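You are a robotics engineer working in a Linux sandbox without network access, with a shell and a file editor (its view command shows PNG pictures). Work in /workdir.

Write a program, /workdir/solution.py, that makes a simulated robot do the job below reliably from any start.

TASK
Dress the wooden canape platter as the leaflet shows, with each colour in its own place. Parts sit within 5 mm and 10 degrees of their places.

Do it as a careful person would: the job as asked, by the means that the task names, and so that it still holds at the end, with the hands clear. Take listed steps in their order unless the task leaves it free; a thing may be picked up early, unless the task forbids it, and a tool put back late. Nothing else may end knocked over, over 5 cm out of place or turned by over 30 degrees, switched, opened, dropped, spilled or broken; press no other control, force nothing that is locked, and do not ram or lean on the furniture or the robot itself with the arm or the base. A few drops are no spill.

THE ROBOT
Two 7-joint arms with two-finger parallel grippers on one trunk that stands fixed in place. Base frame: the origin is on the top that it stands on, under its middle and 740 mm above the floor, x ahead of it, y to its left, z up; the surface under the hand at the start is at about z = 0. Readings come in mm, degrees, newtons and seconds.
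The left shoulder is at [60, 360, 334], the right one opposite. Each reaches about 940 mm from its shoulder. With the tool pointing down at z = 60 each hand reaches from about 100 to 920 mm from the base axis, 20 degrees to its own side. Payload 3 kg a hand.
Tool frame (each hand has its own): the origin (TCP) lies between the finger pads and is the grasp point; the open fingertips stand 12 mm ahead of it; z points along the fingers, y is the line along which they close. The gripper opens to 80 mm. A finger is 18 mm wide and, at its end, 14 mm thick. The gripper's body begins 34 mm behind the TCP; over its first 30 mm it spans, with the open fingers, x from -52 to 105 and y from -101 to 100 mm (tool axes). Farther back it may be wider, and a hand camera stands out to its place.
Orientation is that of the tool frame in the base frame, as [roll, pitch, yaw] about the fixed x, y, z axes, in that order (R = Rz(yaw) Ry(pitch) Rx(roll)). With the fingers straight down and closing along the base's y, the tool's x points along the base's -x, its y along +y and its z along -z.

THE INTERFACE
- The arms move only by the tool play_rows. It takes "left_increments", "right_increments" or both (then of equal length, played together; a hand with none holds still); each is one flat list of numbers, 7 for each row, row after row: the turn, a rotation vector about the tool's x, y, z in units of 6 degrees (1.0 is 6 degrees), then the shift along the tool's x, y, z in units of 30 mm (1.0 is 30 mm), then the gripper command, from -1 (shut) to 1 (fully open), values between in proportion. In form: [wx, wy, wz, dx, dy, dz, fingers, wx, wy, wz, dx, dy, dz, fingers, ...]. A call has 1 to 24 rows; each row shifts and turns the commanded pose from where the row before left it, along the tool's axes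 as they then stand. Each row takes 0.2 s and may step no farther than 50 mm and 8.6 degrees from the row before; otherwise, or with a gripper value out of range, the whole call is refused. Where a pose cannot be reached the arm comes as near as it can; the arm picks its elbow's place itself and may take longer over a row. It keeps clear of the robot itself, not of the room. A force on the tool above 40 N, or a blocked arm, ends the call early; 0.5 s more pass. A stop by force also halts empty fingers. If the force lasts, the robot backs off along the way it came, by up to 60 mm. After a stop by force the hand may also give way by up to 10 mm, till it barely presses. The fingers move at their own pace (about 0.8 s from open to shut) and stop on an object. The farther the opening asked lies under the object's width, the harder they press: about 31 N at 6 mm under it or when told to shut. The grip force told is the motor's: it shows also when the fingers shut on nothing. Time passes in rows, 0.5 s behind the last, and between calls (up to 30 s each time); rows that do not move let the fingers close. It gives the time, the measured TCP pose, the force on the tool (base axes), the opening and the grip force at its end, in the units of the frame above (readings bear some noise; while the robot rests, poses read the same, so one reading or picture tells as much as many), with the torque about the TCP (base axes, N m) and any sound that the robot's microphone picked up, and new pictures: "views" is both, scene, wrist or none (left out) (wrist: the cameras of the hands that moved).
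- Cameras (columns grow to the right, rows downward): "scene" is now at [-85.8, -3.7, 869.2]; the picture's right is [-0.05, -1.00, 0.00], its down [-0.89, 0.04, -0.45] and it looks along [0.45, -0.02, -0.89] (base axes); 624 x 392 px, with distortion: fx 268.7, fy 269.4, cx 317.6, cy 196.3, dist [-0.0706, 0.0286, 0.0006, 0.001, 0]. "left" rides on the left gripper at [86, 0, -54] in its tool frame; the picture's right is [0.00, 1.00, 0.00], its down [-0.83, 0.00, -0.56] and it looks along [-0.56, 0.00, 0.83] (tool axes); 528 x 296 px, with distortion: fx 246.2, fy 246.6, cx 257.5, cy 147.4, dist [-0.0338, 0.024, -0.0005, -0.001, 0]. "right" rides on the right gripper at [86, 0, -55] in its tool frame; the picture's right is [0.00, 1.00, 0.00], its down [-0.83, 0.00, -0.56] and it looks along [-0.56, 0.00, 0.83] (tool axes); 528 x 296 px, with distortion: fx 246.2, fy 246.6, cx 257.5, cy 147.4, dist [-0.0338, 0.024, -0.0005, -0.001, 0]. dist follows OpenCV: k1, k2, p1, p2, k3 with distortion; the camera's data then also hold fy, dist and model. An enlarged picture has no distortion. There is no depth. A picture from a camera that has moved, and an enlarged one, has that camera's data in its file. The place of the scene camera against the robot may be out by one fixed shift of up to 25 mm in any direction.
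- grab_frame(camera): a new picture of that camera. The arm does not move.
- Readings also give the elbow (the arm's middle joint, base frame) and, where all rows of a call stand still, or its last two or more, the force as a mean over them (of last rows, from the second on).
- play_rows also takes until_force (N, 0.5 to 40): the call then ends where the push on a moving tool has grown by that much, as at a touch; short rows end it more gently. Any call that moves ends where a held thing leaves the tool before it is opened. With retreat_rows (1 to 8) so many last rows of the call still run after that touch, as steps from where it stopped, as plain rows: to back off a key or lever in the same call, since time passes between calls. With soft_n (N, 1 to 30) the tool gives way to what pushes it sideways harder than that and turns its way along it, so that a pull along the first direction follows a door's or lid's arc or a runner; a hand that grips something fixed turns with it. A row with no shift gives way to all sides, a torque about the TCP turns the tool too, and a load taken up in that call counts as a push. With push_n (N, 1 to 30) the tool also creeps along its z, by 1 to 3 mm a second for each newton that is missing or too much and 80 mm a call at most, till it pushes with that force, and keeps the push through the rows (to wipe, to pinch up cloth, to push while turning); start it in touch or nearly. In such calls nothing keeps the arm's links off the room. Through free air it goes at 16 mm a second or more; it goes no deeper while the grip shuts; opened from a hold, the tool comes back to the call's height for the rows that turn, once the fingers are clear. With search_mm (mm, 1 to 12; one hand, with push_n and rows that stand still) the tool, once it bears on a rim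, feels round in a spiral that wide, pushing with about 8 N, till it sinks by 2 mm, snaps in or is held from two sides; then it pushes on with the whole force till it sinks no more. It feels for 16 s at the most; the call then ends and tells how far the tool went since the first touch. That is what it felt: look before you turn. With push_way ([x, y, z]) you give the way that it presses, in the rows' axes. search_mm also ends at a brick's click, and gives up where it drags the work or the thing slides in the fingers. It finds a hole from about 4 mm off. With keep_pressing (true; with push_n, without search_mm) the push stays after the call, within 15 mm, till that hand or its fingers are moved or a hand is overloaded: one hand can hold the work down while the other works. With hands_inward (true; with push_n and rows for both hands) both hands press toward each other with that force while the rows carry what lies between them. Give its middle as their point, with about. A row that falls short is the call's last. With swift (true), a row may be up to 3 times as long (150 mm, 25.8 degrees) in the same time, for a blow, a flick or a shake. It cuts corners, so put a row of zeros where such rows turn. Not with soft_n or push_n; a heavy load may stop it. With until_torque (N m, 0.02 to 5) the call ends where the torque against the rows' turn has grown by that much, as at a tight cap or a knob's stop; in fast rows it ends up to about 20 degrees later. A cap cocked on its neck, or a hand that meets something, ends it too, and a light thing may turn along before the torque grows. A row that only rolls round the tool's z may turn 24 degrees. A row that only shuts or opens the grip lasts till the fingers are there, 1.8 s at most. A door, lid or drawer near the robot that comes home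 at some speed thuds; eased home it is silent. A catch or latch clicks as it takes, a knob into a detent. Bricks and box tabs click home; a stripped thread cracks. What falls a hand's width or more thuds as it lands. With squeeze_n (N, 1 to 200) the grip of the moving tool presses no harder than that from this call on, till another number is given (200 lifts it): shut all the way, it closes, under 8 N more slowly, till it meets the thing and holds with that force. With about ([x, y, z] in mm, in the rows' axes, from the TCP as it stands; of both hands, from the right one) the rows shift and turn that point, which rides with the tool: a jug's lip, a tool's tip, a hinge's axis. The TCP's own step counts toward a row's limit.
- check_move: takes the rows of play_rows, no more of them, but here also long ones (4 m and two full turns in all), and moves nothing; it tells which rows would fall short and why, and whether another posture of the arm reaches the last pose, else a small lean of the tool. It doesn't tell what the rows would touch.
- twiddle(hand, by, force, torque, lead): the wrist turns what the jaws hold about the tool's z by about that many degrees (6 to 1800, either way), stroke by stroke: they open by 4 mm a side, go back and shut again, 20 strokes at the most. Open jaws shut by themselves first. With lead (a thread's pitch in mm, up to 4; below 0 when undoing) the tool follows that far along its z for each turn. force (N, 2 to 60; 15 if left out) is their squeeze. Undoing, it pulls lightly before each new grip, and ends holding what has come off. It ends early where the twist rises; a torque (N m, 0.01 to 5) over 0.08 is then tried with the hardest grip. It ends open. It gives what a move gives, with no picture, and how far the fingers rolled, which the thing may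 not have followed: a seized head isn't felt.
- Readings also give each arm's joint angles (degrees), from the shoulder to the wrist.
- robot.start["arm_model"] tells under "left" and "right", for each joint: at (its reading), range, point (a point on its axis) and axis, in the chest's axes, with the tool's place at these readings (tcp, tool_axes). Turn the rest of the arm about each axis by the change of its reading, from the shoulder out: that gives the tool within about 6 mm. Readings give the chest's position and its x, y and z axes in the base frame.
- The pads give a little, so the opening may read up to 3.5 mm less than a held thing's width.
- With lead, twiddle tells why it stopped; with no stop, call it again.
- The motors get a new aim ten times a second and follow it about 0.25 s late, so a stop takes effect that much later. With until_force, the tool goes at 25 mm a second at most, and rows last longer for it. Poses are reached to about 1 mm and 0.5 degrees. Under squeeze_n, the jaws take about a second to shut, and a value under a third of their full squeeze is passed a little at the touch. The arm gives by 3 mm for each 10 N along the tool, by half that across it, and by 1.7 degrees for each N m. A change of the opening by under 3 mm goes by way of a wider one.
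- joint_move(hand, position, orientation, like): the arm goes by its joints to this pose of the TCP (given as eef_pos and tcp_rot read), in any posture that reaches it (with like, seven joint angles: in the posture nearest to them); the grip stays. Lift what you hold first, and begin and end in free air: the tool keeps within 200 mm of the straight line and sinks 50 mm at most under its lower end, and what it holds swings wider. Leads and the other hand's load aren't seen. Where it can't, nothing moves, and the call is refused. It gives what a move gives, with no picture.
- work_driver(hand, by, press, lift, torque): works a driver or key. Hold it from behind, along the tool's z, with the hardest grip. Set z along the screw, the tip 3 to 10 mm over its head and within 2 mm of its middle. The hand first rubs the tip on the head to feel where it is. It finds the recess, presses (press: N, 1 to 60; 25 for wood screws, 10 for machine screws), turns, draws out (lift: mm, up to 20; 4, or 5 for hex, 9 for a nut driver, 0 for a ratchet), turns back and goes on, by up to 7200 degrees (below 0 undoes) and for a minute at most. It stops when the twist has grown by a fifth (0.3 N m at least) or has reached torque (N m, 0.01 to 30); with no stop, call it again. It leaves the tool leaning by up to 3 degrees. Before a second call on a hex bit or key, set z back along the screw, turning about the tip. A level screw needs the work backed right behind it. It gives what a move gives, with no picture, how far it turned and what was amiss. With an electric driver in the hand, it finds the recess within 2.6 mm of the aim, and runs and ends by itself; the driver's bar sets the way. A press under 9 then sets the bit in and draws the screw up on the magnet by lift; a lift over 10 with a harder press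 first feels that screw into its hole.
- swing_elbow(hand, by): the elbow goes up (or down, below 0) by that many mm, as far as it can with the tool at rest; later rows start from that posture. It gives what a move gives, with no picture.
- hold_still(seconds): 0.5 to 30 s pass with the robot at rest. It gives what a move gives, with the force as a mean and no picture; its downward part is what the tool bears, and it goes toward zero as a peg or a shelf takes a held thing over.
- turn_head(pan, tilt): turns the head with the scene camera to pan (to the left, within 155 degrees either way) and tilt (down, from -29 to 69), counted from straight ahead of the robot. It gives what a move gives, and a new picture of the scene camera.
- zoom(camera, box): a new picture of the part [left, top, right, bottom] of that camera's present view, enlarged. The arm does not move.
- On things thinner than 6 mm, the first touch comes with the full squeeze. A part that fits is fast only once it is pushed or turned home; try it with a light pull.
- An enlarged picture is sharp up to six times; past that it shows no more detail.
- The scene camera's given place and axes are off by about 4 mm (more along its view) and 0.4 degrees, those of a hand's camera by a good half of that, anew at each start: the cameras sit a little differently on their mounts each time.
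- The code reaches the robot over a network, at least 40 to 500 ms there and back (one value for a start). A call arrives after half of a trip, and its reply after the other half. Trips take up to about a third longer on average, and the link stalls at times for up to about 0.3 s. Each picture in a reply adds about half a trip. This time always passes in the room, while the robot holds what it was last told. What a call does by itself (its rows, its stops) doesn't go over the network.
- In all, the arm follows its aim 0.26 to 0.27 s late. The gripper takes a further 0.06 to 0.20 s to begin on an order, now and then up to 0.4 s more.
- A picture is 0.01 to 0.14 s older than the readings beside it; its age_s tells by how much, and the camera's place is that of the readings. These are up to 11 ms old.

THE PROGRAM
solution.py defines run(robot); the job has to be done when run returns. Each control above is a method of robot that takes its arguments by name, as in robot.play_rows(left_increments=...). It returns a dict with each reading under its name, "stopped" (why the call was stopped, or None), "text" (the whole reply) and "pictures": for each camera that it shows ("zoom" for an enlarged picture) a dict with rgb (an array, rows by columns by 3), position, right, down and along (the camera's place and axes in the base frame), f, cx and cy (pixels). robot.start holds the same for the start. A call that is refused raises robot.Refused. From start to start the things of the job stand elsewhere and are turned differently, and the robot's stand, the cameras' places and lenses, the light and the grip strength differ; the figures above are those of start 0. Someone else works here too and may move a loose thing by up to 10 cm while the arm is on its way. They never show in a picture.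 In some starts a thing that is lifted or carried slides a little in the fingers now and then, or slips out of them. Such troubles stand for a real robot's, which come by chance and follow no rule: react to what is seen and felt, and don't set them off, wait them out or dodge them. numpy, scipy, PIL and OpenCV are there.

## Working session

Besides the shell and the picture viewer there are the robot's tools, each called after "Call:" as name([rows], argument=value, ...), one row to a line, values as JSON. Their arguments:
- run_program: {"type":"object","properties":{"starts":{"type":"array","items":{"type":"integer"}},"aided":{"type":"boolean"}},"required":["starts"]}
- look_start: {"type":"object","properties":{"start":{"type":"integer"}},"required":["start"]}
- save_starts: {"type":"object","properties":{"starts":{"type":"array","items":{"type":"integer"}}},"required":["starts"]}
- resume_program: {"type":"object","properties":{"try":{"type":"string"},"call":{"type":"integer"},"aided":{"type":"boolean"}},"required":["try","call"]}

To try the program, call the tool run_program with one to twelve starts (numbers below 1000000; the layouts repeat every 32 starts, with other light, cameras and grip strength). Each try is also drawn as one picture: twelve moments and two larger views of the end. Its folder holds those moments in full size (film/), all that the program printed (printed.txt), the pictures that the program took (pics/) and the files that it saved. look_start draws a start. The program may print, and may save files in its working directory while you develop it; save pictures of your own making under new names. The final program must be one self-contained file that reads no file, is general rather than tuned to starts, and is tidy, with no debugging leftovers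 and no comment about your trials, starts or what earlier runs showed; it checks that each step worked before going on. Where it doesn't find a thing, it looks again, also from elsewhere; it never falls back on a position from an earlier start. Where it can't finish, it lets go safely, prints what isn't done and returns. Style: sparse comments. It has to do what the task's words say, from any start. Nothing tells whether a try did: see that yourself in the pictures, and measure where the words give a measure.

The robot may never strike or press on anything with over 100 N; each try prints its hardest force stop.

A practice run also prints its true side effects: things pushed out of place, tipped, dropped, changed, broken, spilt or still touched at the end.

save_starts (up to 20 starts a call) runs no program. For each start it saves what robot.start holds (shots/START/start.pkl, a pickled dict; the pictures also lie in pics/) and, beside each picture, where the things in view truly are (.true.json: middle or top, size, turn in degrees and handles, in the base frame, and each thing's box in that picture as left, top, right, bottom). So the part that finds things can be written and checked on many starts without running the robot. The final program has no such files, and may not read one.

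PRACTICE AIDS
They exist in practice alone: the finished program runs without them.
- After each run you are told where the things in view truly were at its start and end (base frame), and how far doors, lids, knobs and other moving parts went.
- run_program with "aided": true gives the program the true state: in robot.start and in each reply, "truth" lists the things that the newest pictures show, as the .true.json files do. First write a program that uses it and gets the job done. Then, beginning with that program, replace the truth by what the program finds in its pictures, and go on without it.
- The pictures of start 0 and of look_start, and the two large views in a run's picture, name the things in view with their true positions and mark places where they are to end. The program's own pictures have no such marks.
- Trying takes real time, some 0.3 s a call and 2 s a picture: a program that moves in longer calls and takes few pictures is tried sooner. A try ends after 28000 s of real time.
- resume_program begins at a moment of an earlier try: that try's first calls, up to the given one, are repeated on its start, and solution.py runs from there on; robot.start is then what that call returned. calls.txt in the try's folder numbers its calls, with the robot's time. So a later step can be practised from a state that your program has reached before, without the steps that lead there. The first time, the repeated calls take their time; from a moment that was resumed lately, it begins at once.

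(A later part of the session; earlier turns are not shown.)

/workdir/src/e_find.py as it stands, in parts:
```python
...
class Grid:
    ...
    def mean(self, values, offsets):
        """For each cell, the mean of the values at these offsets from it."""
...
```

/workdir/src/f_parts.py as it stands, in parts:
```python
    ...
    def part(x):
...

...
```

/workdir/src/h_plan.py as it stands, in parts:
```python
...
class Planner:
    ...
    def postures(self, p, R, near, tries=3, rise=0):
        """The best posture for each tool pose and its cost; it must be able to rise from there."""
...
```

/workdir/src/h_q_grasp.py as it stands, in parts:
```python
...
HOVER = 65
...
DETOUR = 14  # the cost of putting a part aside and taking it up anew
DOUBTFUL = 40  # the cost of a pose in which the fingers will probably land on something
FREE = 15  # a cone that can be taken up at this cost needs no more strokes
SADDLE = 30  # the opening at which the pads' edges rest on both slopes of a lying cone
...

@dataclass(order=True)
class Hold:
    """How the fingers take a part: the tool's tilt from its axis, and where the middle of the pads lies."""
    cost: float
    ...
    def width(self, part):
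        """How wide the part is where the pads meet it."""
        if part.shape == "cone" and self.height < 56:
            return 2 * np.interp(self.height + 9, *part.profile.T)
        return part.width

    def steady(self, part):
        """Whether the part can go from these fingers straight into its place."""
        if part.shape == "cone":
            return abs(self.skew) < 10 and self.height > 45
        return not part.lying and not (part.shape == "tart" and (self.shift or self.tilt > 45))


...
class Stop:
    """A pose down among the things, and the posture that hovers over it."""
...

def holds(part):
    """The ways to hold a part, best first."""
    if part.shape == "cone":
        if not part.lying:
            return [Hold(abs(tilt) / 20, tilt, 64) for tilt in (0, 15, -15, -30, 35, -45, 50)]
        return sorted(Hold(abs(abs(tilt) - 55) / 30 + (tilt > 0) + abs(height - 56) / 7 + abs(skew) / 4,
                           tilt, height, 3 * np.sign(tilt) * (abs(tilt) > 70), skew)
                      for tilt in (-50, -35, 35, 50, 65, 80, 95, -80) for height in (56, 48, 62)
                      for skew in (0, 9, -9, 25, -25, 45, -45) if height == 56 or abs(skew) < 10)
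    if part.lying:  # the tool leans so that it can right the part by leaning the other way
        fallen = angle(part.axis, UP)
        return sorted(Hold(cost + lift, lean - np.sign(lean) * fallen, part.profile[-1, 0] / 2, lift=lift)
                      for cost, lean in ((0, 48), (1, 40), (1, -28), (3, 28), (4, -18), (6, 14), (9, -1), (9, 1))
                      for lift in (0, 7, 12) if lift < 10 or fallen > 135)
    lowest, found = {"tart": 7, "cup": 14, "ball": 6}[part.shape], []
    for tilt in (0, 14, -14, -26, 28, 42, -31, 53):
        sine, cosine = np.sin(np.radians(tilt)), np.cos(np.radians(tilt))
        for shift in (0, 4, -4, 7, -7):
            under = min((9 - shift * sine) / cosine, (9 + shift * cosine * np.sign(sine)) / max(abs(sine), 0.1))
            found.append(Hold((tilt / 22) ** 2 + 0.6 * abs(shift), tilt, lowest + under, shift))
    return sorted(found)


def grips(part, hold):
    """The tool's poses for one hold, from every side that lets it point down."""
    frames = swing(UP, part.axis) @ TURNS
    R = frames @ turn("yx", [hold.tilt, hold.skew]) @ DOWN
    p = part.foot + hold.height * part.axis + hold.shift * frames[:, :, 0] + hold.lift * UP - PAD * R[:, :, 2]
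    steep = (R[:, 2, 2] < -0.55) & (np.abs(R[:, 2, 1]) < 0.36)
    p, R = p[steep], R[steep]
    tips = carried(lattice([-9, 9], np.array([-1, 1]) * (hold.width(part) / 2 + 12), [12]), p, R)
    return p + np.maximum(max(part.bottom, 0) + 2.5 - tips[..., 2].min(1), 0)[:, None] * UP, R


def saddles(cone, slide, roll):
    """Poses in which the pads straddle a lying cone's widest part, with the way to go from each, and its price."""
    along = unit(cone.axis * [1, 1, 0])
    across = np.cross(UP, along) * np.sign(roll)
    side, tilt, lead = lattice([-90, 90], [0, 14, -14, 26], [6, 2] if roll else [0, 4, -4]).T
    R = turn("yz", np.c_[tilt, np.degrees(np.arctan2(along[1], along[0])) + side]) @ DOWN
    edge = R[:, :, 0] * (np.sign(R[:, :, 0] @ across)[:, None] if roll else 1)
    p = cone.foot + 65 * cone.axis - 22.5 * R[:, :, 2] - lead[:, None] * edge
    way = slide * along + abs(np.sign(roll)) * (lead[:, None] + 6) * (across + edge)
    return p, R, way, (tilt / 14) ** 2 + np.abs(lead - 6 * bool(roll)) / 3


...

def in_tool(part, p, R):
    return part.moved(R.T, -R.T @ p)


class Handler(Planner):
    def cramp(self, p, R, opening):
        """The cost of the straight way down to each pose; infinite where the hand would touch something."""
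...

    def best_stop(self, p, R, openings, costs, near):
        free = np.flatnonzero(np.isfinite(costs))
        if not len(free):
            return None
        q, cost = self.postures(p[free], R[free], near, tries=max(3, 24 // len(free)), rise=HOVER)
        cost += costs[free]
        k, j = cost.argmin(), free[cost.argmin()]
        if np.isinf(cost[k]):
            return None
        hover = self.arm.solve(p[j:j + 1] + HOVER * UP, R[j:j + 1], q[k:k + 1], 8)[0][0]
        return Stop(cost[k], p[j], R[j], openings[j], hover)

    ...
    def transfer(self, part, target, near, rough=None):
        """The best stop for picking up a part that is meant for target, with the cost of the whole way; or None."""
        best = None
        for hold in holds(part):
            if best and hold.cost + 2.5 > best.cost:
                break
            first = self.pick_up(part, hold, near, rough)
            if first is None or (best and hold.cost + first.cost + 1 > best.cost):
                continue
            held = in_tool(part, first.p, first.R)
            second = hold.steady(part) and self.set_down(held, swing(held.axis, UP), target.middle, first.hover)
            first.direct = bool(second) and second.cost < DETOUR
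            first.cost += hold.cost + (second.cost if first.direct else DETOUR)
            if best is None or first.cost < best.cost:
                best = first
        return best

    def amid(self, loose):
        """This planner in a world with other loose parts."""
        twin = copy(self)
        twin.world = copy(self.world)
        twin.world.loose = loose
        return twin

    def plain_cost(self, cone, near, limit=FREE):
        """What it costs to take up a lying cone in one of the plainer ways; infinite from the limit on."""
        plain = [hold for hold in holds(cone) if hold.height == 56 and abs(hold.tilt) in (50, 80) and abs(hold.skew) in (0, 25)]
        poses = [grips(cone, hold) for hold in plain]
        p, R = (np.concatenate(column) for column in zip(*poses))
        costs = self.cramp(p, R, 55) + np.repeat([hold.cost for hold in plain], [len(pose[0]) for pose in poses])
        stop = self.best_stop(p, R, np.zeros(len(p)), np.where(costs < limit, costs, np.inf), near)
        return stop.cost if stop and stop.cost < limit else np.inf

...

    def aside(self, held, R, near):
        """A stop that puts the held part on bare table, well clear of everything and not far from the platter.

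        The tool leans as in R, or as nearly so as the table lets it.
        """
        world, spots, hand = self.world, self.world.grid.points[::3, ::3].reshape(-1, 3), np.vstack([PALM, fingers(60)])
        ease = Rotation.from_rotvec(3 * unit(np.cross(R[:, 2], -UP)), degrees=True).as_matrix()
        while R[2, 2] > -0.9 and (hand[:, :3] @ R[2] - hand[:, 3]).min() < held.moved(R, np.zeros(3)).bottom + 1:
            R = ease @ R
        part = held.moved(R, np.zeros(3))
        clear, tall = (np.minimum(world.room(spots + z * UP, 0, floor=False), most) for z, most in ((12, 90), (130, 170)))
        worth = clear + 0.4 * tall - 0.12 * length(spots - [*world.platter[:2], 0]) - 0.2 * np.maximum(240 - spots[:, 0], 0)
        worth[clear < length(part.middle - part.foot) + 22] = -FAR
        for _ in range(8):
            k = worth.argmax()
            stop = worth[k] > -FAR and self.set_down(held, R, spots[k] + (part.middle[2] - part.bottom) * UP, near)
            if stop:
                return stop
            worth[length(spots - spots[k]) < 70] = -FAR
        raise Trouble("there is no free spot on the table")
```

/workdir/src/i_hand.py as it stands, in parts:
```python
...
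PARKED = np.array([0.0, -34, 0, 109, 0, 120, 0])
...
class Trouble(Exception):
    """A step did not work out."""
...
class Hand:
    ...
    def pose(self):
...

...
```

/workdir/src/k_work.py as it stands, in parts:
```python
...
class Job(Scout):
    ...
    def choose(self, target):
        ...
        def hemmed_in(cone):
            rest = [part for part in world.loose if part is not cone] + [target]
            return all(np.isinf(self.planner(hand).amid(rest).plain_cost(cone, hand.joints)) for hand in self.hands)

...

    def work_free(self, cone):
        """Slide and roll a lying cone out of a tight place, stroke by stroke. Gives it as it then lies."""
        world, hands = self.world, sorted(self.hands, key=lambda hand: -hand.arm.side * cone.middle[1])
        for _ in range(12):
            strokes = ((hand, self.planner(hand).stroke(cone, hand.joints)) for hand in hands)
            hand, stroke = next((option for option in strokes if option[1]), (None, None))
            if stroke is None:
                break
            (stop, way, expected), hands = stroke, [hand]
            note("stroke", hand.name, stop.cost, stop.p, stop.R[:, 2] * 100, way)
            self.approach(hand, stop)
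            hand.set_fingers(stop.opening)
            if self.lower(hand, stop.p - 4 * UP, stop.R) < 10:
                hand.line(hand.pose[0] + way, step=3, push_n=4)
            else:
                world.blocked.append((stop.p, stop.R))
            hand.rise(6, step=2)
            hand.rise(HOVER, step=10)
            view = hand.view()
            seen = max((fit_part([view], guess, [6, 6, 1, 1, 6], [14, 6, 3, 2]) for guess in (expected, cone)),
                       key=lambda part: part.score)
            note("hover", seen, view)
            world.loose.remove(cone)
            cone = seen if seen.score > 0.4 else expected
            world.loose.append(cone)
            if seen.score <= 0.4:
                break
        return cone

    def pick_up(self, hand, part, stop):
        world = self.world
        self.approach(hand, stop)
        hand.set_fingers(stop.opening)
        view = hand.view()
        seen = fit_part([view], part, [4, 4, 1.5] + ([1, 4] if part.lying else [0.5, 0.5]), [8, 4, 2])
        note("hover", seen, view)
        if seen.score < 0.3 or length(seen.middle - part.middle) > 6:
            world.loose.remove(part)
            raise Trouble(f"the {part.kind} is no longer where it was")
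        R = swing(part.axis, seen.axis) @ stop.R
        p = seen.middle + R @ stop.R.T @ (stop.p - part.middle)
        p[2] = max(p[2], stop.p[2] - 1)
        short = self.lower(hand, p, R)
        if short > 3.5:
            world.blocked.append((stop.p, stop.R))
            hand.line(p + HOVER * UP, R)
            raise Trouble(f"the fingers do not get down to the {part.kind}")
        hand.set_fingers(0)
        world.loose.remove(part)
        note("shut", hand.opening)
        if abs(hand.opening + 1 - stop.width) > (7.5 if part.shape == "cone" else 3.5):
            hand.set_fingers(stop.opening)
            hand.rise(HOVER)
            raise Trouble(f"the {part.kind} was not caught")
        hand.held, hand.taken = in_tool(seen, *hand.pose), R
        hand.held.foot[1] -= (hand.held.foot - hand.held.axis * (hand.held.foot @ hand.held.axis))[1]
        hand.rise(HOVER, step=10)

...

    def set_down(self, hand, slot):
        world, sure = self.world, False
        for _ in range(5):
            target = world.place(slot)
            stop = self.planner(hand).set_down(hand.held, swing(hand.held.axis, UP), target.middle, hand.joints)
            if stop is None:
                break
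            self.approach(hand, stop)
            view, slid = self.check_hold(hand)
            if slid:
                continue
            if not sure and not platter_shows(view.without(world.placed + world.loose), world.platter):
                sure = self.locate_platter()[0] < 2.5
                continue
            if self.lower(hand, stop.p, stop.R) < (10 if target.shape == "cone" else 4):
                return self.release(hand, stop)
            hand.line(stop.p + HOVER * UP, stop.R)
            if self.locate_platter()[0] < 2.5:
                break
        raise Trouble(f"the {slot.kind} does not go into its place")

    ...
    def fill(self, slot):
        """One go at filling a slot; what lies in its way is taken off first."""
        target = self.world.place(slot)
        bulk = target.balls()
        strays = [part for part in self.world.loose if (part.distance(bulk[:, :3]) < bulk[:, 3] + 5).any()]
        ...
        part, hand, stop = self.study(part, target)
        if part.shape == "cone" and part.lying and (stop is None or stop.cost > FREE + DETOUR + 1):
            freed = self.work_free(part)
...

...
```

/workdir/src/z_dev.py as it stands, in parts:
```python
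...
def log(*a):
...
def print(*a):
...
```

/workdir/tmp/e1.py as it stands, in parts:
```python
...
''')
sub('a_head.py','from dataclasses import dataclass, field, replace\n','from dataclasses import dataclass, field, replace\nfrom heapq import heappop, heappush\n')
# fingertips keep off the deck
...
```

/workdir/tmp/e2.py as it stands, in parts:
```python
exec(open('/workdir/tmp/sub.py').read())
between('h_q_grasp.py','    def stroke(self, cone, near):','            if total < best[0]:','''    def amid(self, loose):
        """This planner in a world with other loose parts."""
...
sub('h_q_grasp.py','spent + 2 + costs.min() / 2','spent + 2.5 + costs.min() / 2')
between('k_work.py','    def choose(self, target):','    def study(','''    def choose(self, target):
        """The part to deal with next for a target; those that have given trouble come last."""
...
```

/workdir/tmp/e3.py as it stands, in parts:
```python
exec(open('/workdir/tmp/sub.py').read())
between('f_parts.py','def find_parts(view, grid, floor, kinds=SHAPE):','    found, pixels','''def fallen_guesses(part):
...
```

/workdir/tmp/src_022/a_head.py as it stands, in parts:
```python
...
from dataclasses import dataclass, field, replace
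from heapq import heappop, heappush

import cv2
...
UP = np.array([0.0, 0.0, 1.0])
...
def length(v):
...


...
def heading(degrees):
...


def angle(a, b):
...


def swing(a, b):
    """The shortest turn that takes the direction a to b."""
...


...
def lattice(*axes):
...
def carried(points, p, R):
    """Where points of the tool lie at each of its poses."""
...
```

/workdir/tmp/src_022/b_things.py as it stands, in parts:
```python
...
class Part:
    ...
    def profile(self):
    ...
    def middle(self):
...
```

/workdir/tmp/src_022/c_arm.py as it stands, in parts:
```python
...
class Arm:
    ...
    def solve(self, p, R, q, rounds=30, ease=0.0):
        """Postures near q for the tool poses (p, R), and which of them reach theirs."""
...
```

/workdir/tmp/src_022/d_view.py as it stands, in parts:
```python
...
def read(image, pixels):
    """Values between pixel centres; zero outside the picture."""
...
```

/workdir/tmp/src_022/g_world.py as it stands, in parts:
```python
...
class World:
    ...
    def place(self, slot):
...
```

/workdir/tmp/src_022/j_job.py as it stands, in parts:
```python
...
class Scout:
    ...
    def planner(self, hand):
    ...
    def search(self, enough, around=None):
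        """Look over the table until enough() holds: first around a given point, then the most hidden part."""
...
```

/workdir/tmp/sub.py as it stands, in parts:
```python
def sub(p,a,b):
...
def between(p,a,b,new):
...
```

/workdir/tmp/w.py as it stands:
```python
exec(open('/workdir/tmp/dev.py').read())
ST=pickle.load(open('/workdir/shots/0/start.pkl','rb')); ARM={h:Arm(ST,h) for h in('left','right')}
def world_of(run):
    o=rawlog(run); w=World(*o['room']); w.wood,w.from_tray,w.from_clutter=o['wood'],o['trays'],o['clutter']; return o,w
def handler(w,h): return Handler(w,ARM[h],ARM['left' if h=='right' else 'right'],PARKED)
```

```bash
cd /workdir; for s in 2 11 12; do echo == $s; grep -E "TRIAL|TROUBLE|none|REFUSED|stopped" runs/025_start$s/log.txt | sed 's/\.0\b//g' | cut -c1-200; done
```

```text
== 2
[79s v9] TRIAL 36 10 80 0 width 0 [(80, 90, [-242, 265, 65], 22), (80, 90, [-242, 265, 65], 22), (80, 90, [-269, -72, 65], 22)]
[125s v14] TRIAL 25 10 80 0 width 0 [(80, 90, [-268, -71, 65], 18.2), (80, 90, [-268, -71, 65], 18.2), (80, 90, [-268, -71, 65], 18.2)]
[168s v19] TRIAL 14 10 80 0 width 0 [(80, 90, [-269, -73, 66], 13.2), (80, 90, [-269, -72, 66], 13.2), (80, 90, [-269, -71, 66], 13.2)]
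[210s v24] TRIAL 14 25 80 0 width 0 [(80, 90, [-269, -73, 67], 13.1), (80, 90, [-269, -73, 67], 13.1), (80, 90, [-269, -71, 66], 13.1)]
[253s v29] TRIAL 25 25 80 0 width 0 [(80, 90, [-270, -72, 65], 17.8), (80, 90, [-270, -72, 65], 17.8), (80, 90, [-269, -71, 65], 17.8)]
[269s v30] none 25 50 0
[305s v35] TRIAL 25 10 -80 25 width 0 [(80, 90, [-270, -72, 64], 17.3), (80, 90, [-270, -72, 64], 17.3), (80, 90, [-269, -71, 66], 17.3)]
[350s v40] TRIAL 20 10 80 45 width 0 [(80, 90, [-271, -69, 66], 11.3), (80, 90, [-271, -69, 66], 11.3), (80, 90, [-269, -71, 65], 11.3)]
[366s v41] none 72 80 0
[372s v42] none 72 35 0
[411s v47] TRIAL 20 10 -50 0 width 0 [(80, 90, [-265, -97, 65], 15), (80, 90, [-265, -97, 65], 15), (80, 90, [-269, -71, 66], 15)]
[453s v49] stopped play_rows stopped in row 2 (right hand): the held thing left the tool; the commanded pose is now the measured one
[457s v49] TROUBLE 20 10 110 0 the salmon was not caught
== 11
[64s v8] TRIAL 36 10 80 0 width 0 [(80, -91, [-0, 0, 1], 22.1), (80, -91, [-0, 0, -0], 22.1), (80, -91, [-0, -0, 0], 22.1)]
[103s v13] TRIAL 25 10 80 0 width 0 [(81, -91, [-1, 0, 0], 18.4), (81, -91, [-1, 0, 1], 18.4), (81, -91, [-1, 0, 1], 18.4)]
[145s v18] TRIAL 14 10 80 0 width 0 [(80, -91, [-0, -0, 0], 13.8), (80, -91, [-0, -1, 0], 13.8), (80, -91, [-1, -0, 0], 13.8)]
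[182s v23] TRIAL 14 25 80 0 width 0 [(80, -93, [-0, -1, 1], 12.9), (80, -93, [-0, -1, 1], 12.9), (80, -93, [-0, -0, 1], 12.9)]
[220s v28] TRIAL 25 25 80 0 width 0 [(80, -92, [-1, 0, 0], 17.7), (80, -92, [-0, 0, 1], 17.7), (80, -92, [-1, 0, 1], 17.7)]
[234s v29] none 25 50 0
[269s v34] TRIAL 25 10 -80 25 width 0 [(80, -100, [1, -8, 0], 17.1), (80, -100, [1, -7, -0], 17.1), (80, -81, [3, -6, -1], 17)]
[314s v39] TRIAL 20 10 80 45 width 0 [(79, -64, [2, 22, -0], 12.2), (79, -64, [2, 21, -0], 12.2), (79, -64, [2, 21, -0], 12.2)]
[354s v44] TRIAL 72 10 80 0 width 0 [(79, -63, [-1, 0, 0], 30.6), (79, -63, [-1, 0, 0], 30.6), (80, -73, [-0, 0, 0], 30.6)]
[368s v45] none 72 35 0
[404s v50] TRIAL 20 10 -50 0 width 0 [(80, -73, [0, 0, 0], 14.5), (80, -73, [1, 0, 0], 14.5), (80, -23, [0, 0, 0], 14.5)]
[418s v51] none 20 110 0
== 12
[65s v8] none 36 80 0
[71s v9] none 25 80 0
[71s v10] none 14 80 0
[78s v11] none 14 80 0
[78s v12] none 25 80 0
[78s v13] none 25 50 0
[124s v18] TRIAL 25 10 -80 25 width 0 [(80, 1, [7, 2, -0], 16.7), (80, 1, [7, 2, -0], 16.7), (80, 11, [6, 3, -1], 16.7)]
[175s v23] TRIAL 20 10 80 45 width 0 [(80, 36, [-25, 1, 0], 11.3), (80, 36, [-25, 1, -0], 11.3), (80, 27, [-25, 5, -0], 11.3)]
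[225s v28] TRIAL 72 10 80 0 width 0 [(80, 27, [2, -0, 1], 30.3), (80, 27, [2, -1, 1], 30.3), (80, 47, [2, -0, 1], 30.3)]
[246s v29] none 72 35 0
[250s v30] none 20 -50 0
[280s v32] TROUBLE 20 10 110 0 the avocado was not caught
```

```bash
cd /workdir; cp -r src tmp/src_025; python - <<'E'
exec(open('tmp/sub.py').read())
between('h_q_grasp.py','FREE = 15','\n\n@dataclass(order=True)','')
between('h_q_grasp.py','    def steady(self, part):','@dataclass\nclass Stop','''
''')
sub('h_q_grasp.py','''        return part.width

''','''        return part.width

''')
between('h_q_grasp.py','def holds(part):','def grips(','''def standing_hold(part, tilt, shift, lift=0):
    """A hold on a tart, cup or ball with the pads no lower than its place on the platter lets them be."""
    cosine, sine, _ = heading(tilt)
    under = min((9 - shift * sine) / cosine, (9 + shift * cosine * np.sign(sine)) / max(abs(sine), 0.1))
    lowest = {"tart": 7, "cup": 14, "ball": 6}[part.shape]
    return Hold((tilt / 22) ** 2 + 0.6 * abs(shift) + lift, tilt, lowest + under, shift, lift=lift)


def cone_hold(tilt, height, skew):
    """A hold on a lying cone; at a tilt of 80 the tool is upright."""
    return Hold(abs(abs(tilt) - 55) / 30 + (tilt > 0) + abs(height - 56) / 7 + abs(skew) / 4,
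                tilt, height, 3 * np.sign(tilt) * (abs(tilt) > 70), skew)


def steady_holds(part):
    """The holds from which a part can go straight into its place, best first."""
    if part.shape == "cone" and part.lying:
        return sorted(cone_hold(*way) for way in lattice([-50, -35, 35, 50, 65, 80, 95, -80], [56, 48, 62], [0, 9, -9]))
    if part.shape == "cone":
        return [Hold(abs(tilt) / 20, tilt, 64) for tilt in (0, 15, -15, -30, 35, -45, 50)]
    ways = lattice([0, 14, -14, -26, 28, 42, -31, 53], [0, 4, -4, 7, -7])
    return sorted(standing_hold(part, tilt, shift) for tilt, shift in ways
                  if not part.lying and not (part.shape == "tart" and (shift or tilt > 45)))


def makeshift_holds(part):
    """The holds that get a part out of a tight place, or onto its foot, so that it can be taken up anew."""
    if part.shape == "cone" and part.lying:
        ways = lattice([-35, -50, -65, -80, -95, -108, 35, 50, 65, 80, 95, 110], [14, 25, 38, 56, 68], [0, 22, -22, 42, -42])
        return [Hold(abs(abs(tilt) - 75) / 15 + abs(height - 50) / 20 + abs(skew) / 8, tilt, height, 0, skew)
                for tilt, height, skew in ways if abs(tilt) < 90 + 0.55 * (height - 14)]
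    if part.shape == "cone":
        return steady_holds(part)
    if part.lying:  # the tool leans so that it can right the part by leaning the other way
        fallen = angle(part.axis, UP)
        return [Hold(cost + lift, lean - np.sign(lean) * fallen, part.profile[-1, 0] / 2, lift=lift)
                for cost, lean in ((0, 48), (1, 40), (1, -28), (3, 28), (4, -18), (6, 14), (9, -1), (9, 1))
                for lift in (0, 7, 12) if lift < 10 or fallen > 135]
    ways = lattice([0, 14, -14, -26, 28, 42, -31, 50, 53, 56], [0, 2, 4, -4, 7, -7], [0, 3, 6])
    return [standing_hold(part, tilt, shift, lift) for tilt, shift, lift in ways
            if not lift or (tilt > 45 and part.shape == "ball" and lift + shift < 9)]


''')
between('h_q_grasp.py','def saddles(','def in_tool(','')
between('h_q_grasp.py','    def best_stop(','    def set_down(','''    def best_stop(self, p, R, openings, costs, near, limit=np.inf):
        """The cheapest of these poses that the arm can take, if it costs less than limit."""
        best, order = None, np.argsort(costs)
        for some in np.split(order, range(36, len(order), 36)):
            some = some[costs[some] + 1 < limit]
            if not len(some):
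                break
            q, cost = self.postures(p[some], R[some], near, tries=max(3, 24 // len(some)), rise=HOVER)
            cost += costs[some]
            k, j = cost.argmin(), some[cost.argmin()]
            if cost[k] < limit:
                hover = self.arm.solve(p[j:j + 1] + HOVER * UP, R[j:j + 1], q[k:k + 1], 8)[0][0]
                best, limit = Stop(cost[k], p[j], R[j], openings[j], hover), cost[k]
        return best

    def pick_up(self, part, holds, near, rough=None, limit=np.inf):
        """The best stop for any of these holds; rough tells how uneven the ground looks at given points."""
        poses = [grips(part, hold) for hold in holds]
        p, R = (np.concatenate(column) for column in zip(*poses))
        prices, widths, skews = np.repeat([(hold.cost, hold.width(part), np.radians(abs(hold.skew))) for hold in holds],
                                          [len(pose[0]) for pose in poses], 0).T
        spans = (widths + 18 * np.sin(skews)) / np.cos(skews)
        costs, openings = np.full(len(p), np.inf), np.zeros(len(p))
        for span in np.unique(spans):
            some, usable = np.flatnonzero(spans == span), np.minimum(span + np.array([24, 15, 9]), 80)
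            tight = np.array([self.cramp(p[some], R[some], opening) for opening in usable])
            for cost, opening in zip(tight, usable if rough else ()):
                across = opening / 2 + np.array([0, 5, 10, 15])
                cost += rough(carried(lattice([-9, -3, 3, 9], np.r_[across, -across], [12]), p[some], R[some])).mean(1)
            costs[some], openings[some] = tight.min(0), usable[tight.argmin(0)]
        stop = self.best_stop(p, R, openings, costs + prices + 10 * R[:, 2, 1] ** 2, near, limit)
        return stop and replace(stop, width=widths[length(p - stop.p).argmin()])

''')
between('h_q_grasp.py','        best = None\n        for hold in holds(part):','    def amid(','''        best, limit = None, 2 * DETOUR
        for hold in steady_holds(part):
            first = hold.cost + 2.5 < limit and self.pick_up(part, [hold], near, rough, limit - 1)
            if first:
                held = in_tool(part, first.p, first.R)
                second = self.set_down(held, swing(held.axis, UP), target.middle, first.hover)
                if second and first.cost + second.cost < limit:
                    limit = first.cost + second.cost
                    best = replace(first, cost=limit)
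        if limit > DETOUR + 2:
            first = self.pick_up(part, makeshift_holds(part), near, rough, limit - DETOUR if best else np.inf)
            if first:
                return replace(first, cost=first.cost + DETOUR, direct=False)
        return best

''')
between('h_q_grasp.py','    def plain_cost(','    def aside(','')
between('k_work.py','    def work_free(','    def pick_up(','')
between('k_work.py','        if part.shape == "cone" and part.lying and (stop is None','        if stop is None:\n            raise Trouble(f"no hand','')
sub('k_work.py','''            return all(np.isinf(self.planner(hand).amid(rest).plain_cost(cone, hand.joints)) for hand in self.hands)''',
'''            return not any(self.planner(hand).amid(rest).pick_up(cone, makeshift_holds(cone), hand.joints, limit=10)
                           for hand in self.hands)''')
sub('k_work.py','rest = [part for part in world.loose if part is not cone] + [target]','rest = [part for part in world.loose if part is cone] + [target]')
sub('a_head.py','from heapq import heappop, heappush\n','')
E
sed -n 1,50p src/h_q_grasp.py; ./build.sh dev
cat > tmp/t9.py <<'E'
exec(open('/workdir/tmp/w.py').read())
import re
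runs=sys.argv[1:]
for run in runs:
    o,w=world_of(run); cones=[]
    for l in open(f'/workdir/runs/{run}/log.txt'):
        m=re.search(r'stock (salmon|avocado) \[(.*?)\] tilt ([\d.]+) yaw (-?[\d.]+)',l)
        if m:
            c=np.array(m[2].split(),float); t,y=np.radians(float(m[3])),float(m[4]); ax=np.sin(t)*heading(y)+np.cos(t)*UP; cones.append(Part(m[1],c-45*ax,ax))
    for s in w.slots[:12]: s.filled=True
    out=[]; t0=time.time()
    for c in cones:
        if not c.lying: continue
        res=[]
        for state in (0,1):
            for s in w.slots[12:]: s.filled=False
            w.loose=cones if state==0 else [c]
            if state:
                for s in sorted(w.slots[12:],key=lambda s:length(w.place(s).middle-c.middle))[:3]: s.filled=True
            best=None
            for h in sorted(ARM,key=lambda h:-ARM[h].side*c.middle[1]):
                s=handler(w,h).pick_up(c,makeshift_holds(c),PARKED,limit=best.cost if best else np.inf); best=s or best
                if best and best.cost<8: break
            res.append(f'{best.cost:.0f}/w{best.width:.0f}' if best else 'NONE')
        out.append(f'({c.middle[0]:.0f},{c.middle[1]:.0f}) '+' '.join(res))
    print(run[4:],' | '.join(out),f'{time.time()-t0:.0f}s',flush=True)
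E
(python tmp/t9.py 023_start{66,71,75,76,77,78,79,80,81,82,83} > tmp/o1.txt 2>&1 &) ; python tmp/t9.py 016_start{0,1,3,4,5,6,8,9,10,23} 023_start84 > tmp/o2.txt 2>&1; sleep 20; cat tmp/o1.txt tmp/o2.txt
```

```text
# ---------------------------------------------------------------- planning a pick and a set-down

HOVER = 65
PAD = 3  # the middle of the pads lies this far ahead of the TCP
TURNS = turn("z", np.arange(0, 360, 10)[:, None])
DETOUR = 14  # the cost of putting a part aside and taking it up anew
DOUBTFUL = 40  # the cost of a pose in which the fingers will probably land on something


@dataclass(order=True)
class Hold:
    """How the fingers take a part: the tool's tilt from its axis, and where the middle of the pads lies."""
    cost: float
    tilt: float
    height: float
    shift: float = 0
    skew: float = 0
    lift: float = 0

    def width(self, part):
        """How wide the part is where the pads meet it."""
        if part.shape == "cone" and self.height < 56:
            return 2 * np.interp(self.height + 9, *part.profile.T)
        return part.width


@dataclass
class Stop:
    """A pose down among the things, and the posture that hovers over it."""
    cost: float
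    p: np.ndarray
    R: np.ndarray
    opening: float
    hover: np.ndarray
    direct: bool = True
    width: float = 0


def standing_hold(part, tilt, shift, lift=0):
    """A hold on a tart, cup or ball with the pads no lower than its place on the platter lets them be."""
    cosine, sine, _ = heading(tilt)
    under = min((9 - shift * sine) / cosine, (9 + shift * cosine * np.sign(sine)) / max(abs(sine), 0.1))
    lowest = {"tart": 7, "cup": 14, "ball": 6}[part.shape]
    return Hold((tilt / 22) ** 2 + 0.6 * abs(shift) + lift, tilt, lowest + under, shift, lift=lift)


def cone_hold(tilt, height, skew):
    """A hold on a lying cone; at a tilt of 80 the tool is upright."""
1796 solution.py
start66 (264,312) 5/w18 6/w31 | (363,317) 4/w31 4/w31 | (505,-45) 5/w14 10/w18 | (505,46) 22/w31 22/w31 56s
start71 (385,105) 3/w31 3/w31 | (466,112) 3/w31 3/w31 | (591,277) 2/w31 2/w31 37s
start75 (492,-16) 2/w31 3/w31 | (526,392) 2/w31 2/w31 | (470,360) 4/w31 4/w31 | (358,411) 4/w31 4/w31 41s
start76 (502,-124) 5/w31 10/w31 | (526,24) 4/w31 5/w23 | (514,254) 2/w31 2/w31 | (628,188) 5/w31 5/w31 31s
start77 (601,273) 2/w31 2/w31 | (664,186) 3/w23 3/w23 | (475,270) 3/w18 3/w18 28s
start78 (417,-578) 4/w18 9/w31 | (404,-452) 46/w31 46/w31 | (102,-188) 5/w31 4/w23 | (4,-502) 12/w31 12/w31 62s
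start79 (505,64) 4/w23 6/w31 | (391,412) 3/w31 3/w31 | (513,158) 5/w14 5/w14 | (680,300) 4/w31 4/w31 37s
start80 (160,-96) 4/w31 4/w31 | (657,121) 9/w18 9/w18 | (554,248) 2/w31 2/w31 | (438,221) 7/w14 7/w14 57s
start81 (551,30) 6/w31 6/w31 | (525,110) 18/w31 18/w31 | (483,-157) 2/w31 2/w31 | (614,362) 3/w31 3/w31 50s
start82 (683,309) 4/w31 4/w31 | (464,349) 3/w31 3/w31 | (546,137) 53/w31 53/w31 | (533,104) 11/w31 10/w31 41s
start83 (630,-35) 2/w31 2/w31 | (270,-383) 4/w31 5/w31 | (298,-5) 4/w31 4/w31 | (527,-305) 5/w31 5/w23 58s
start0 (514,51) 6/w23 9/w18 | (206,103) 4/w31 5/w31 | (454,355) 5/w18 5/w18 | (368,412) 4/w31 4/w31 44s
start1 (510,-28) 6/w31 11/w14 | (529,78) 12/w31 NONE | (526,372) 2/w31 2/w31 | (631,277) 12/w31 12/w31 46s
start3 (494,-66) 8/w31 7/w18 | (275,159) 4/w31 4/w23 | (611,327) 2/w31 2/w31 | (506,417) 3/w31 3/w31 50s
start4 (145,84) 4/w23 4/w23 | (580,270) 12/w14 12/w14 | (612,363) 2/w31 2/w31 | (451,358) 3/w31 3/w31 54s
start5 (536,152) 6/w31 6/w31 | (622,270) 3/w31 3/w31 | (282,404) 5/w18 6/w18 | (504,355) 3/w31 3/w31 46s
start6 (667,-56) 3/w31 3/w31 | (494,23) 2/w31 2/w31 | (19,-167) 9/w31 9/w23 | (177,100) 3/w31 4/w31 60s
start8 (421,304) 3/w31 3/w31 | (276,42) 3/w31 3/w31 | (581,234) 3/w18 3/w18 | (481,-1) 5/w31 5/w31 51s
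start9 (601,266) 2/w31 2/w31 | (194,32) 4/w31 4/w31 | (280,-38) 3/w23 3/w23 | (539,54) 52/w31 52/w31 51s
start10 (503,-49) 5/w31 9/w31 | (646,282) 3/w31 3/w31 | (544,181) 37/w31 37/w31 | (548,385) 2/w31 2/w31 49s
start23 (339,299) 5/w31 5/w31 | (667,223) 2/w31 2/w31 | (533,46) 7/w31 7/w31 | (480,224) 11/w31 11/w31 55s
start84 (285,-21) 4/w31 4/w31 | (653,170) 6/w14 6/w14 | (113,153) 8/w31 8/w31 | (503,-31) 2/w31 3/w31 39s
```

```bash
cd /workdir; ls; wc -l src/*.py; cat build.sh; ls runs | tail -5; ls tmp | head -80
```

```text
__pycache__
build.sh
pics
runs
shots
solution.py
src
start0
tmp
   68 src/a_head.py
  128 src/b_things.py
   92 src/c_arm.py
  168 src/d_view.py
  148 src/e_find.py
  123 src/f_parts.py
  134 src/g_world.py
  126 src/h_plan.py
  204 src/h_q_grasp.py
  120 src/i_hand.py
  116 src/j_job.py
  293 src/k_work.py
   76 src/z_dev.py
 1796 total
#!/bin/sh
cd /workdir; if [ "$1" = dev ]; then cat src/[a-z]_*.py > solution.py; else cat src/[a-y]_*.py > solution.py; fi; python -m py_compile solution.py && wc -l solution.py
023_start84
024_start7
025_start11
025_start12
025_start2
an.py
c1.py
cal.py
col.pkl
col.py
dev.py
dev_backup.py
e1.py
e2.py
e3.py
ev.py
fake.py
g.png
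g1.png
grid.py
lay.png
lay.py
lays.py
lg.sh
lib0.py
m0.png
m1.py
m12.png
m18.png
m2.py
m24.png
m30.png
m6.png
mont.py
o1.txt
o2.txt
p1.py
probe.py
show.py
show2.py
src_016
src_022
src_025
st.py
sub.py
sv.py
t.py
t2.py
t3.py
t4.py
t5.py
t6.py
t7.py
t8.py
t9.py
w.py
x_cones.py
x_flip.py
x_probe.py
x_tip.py
z1.py
z2.py
```

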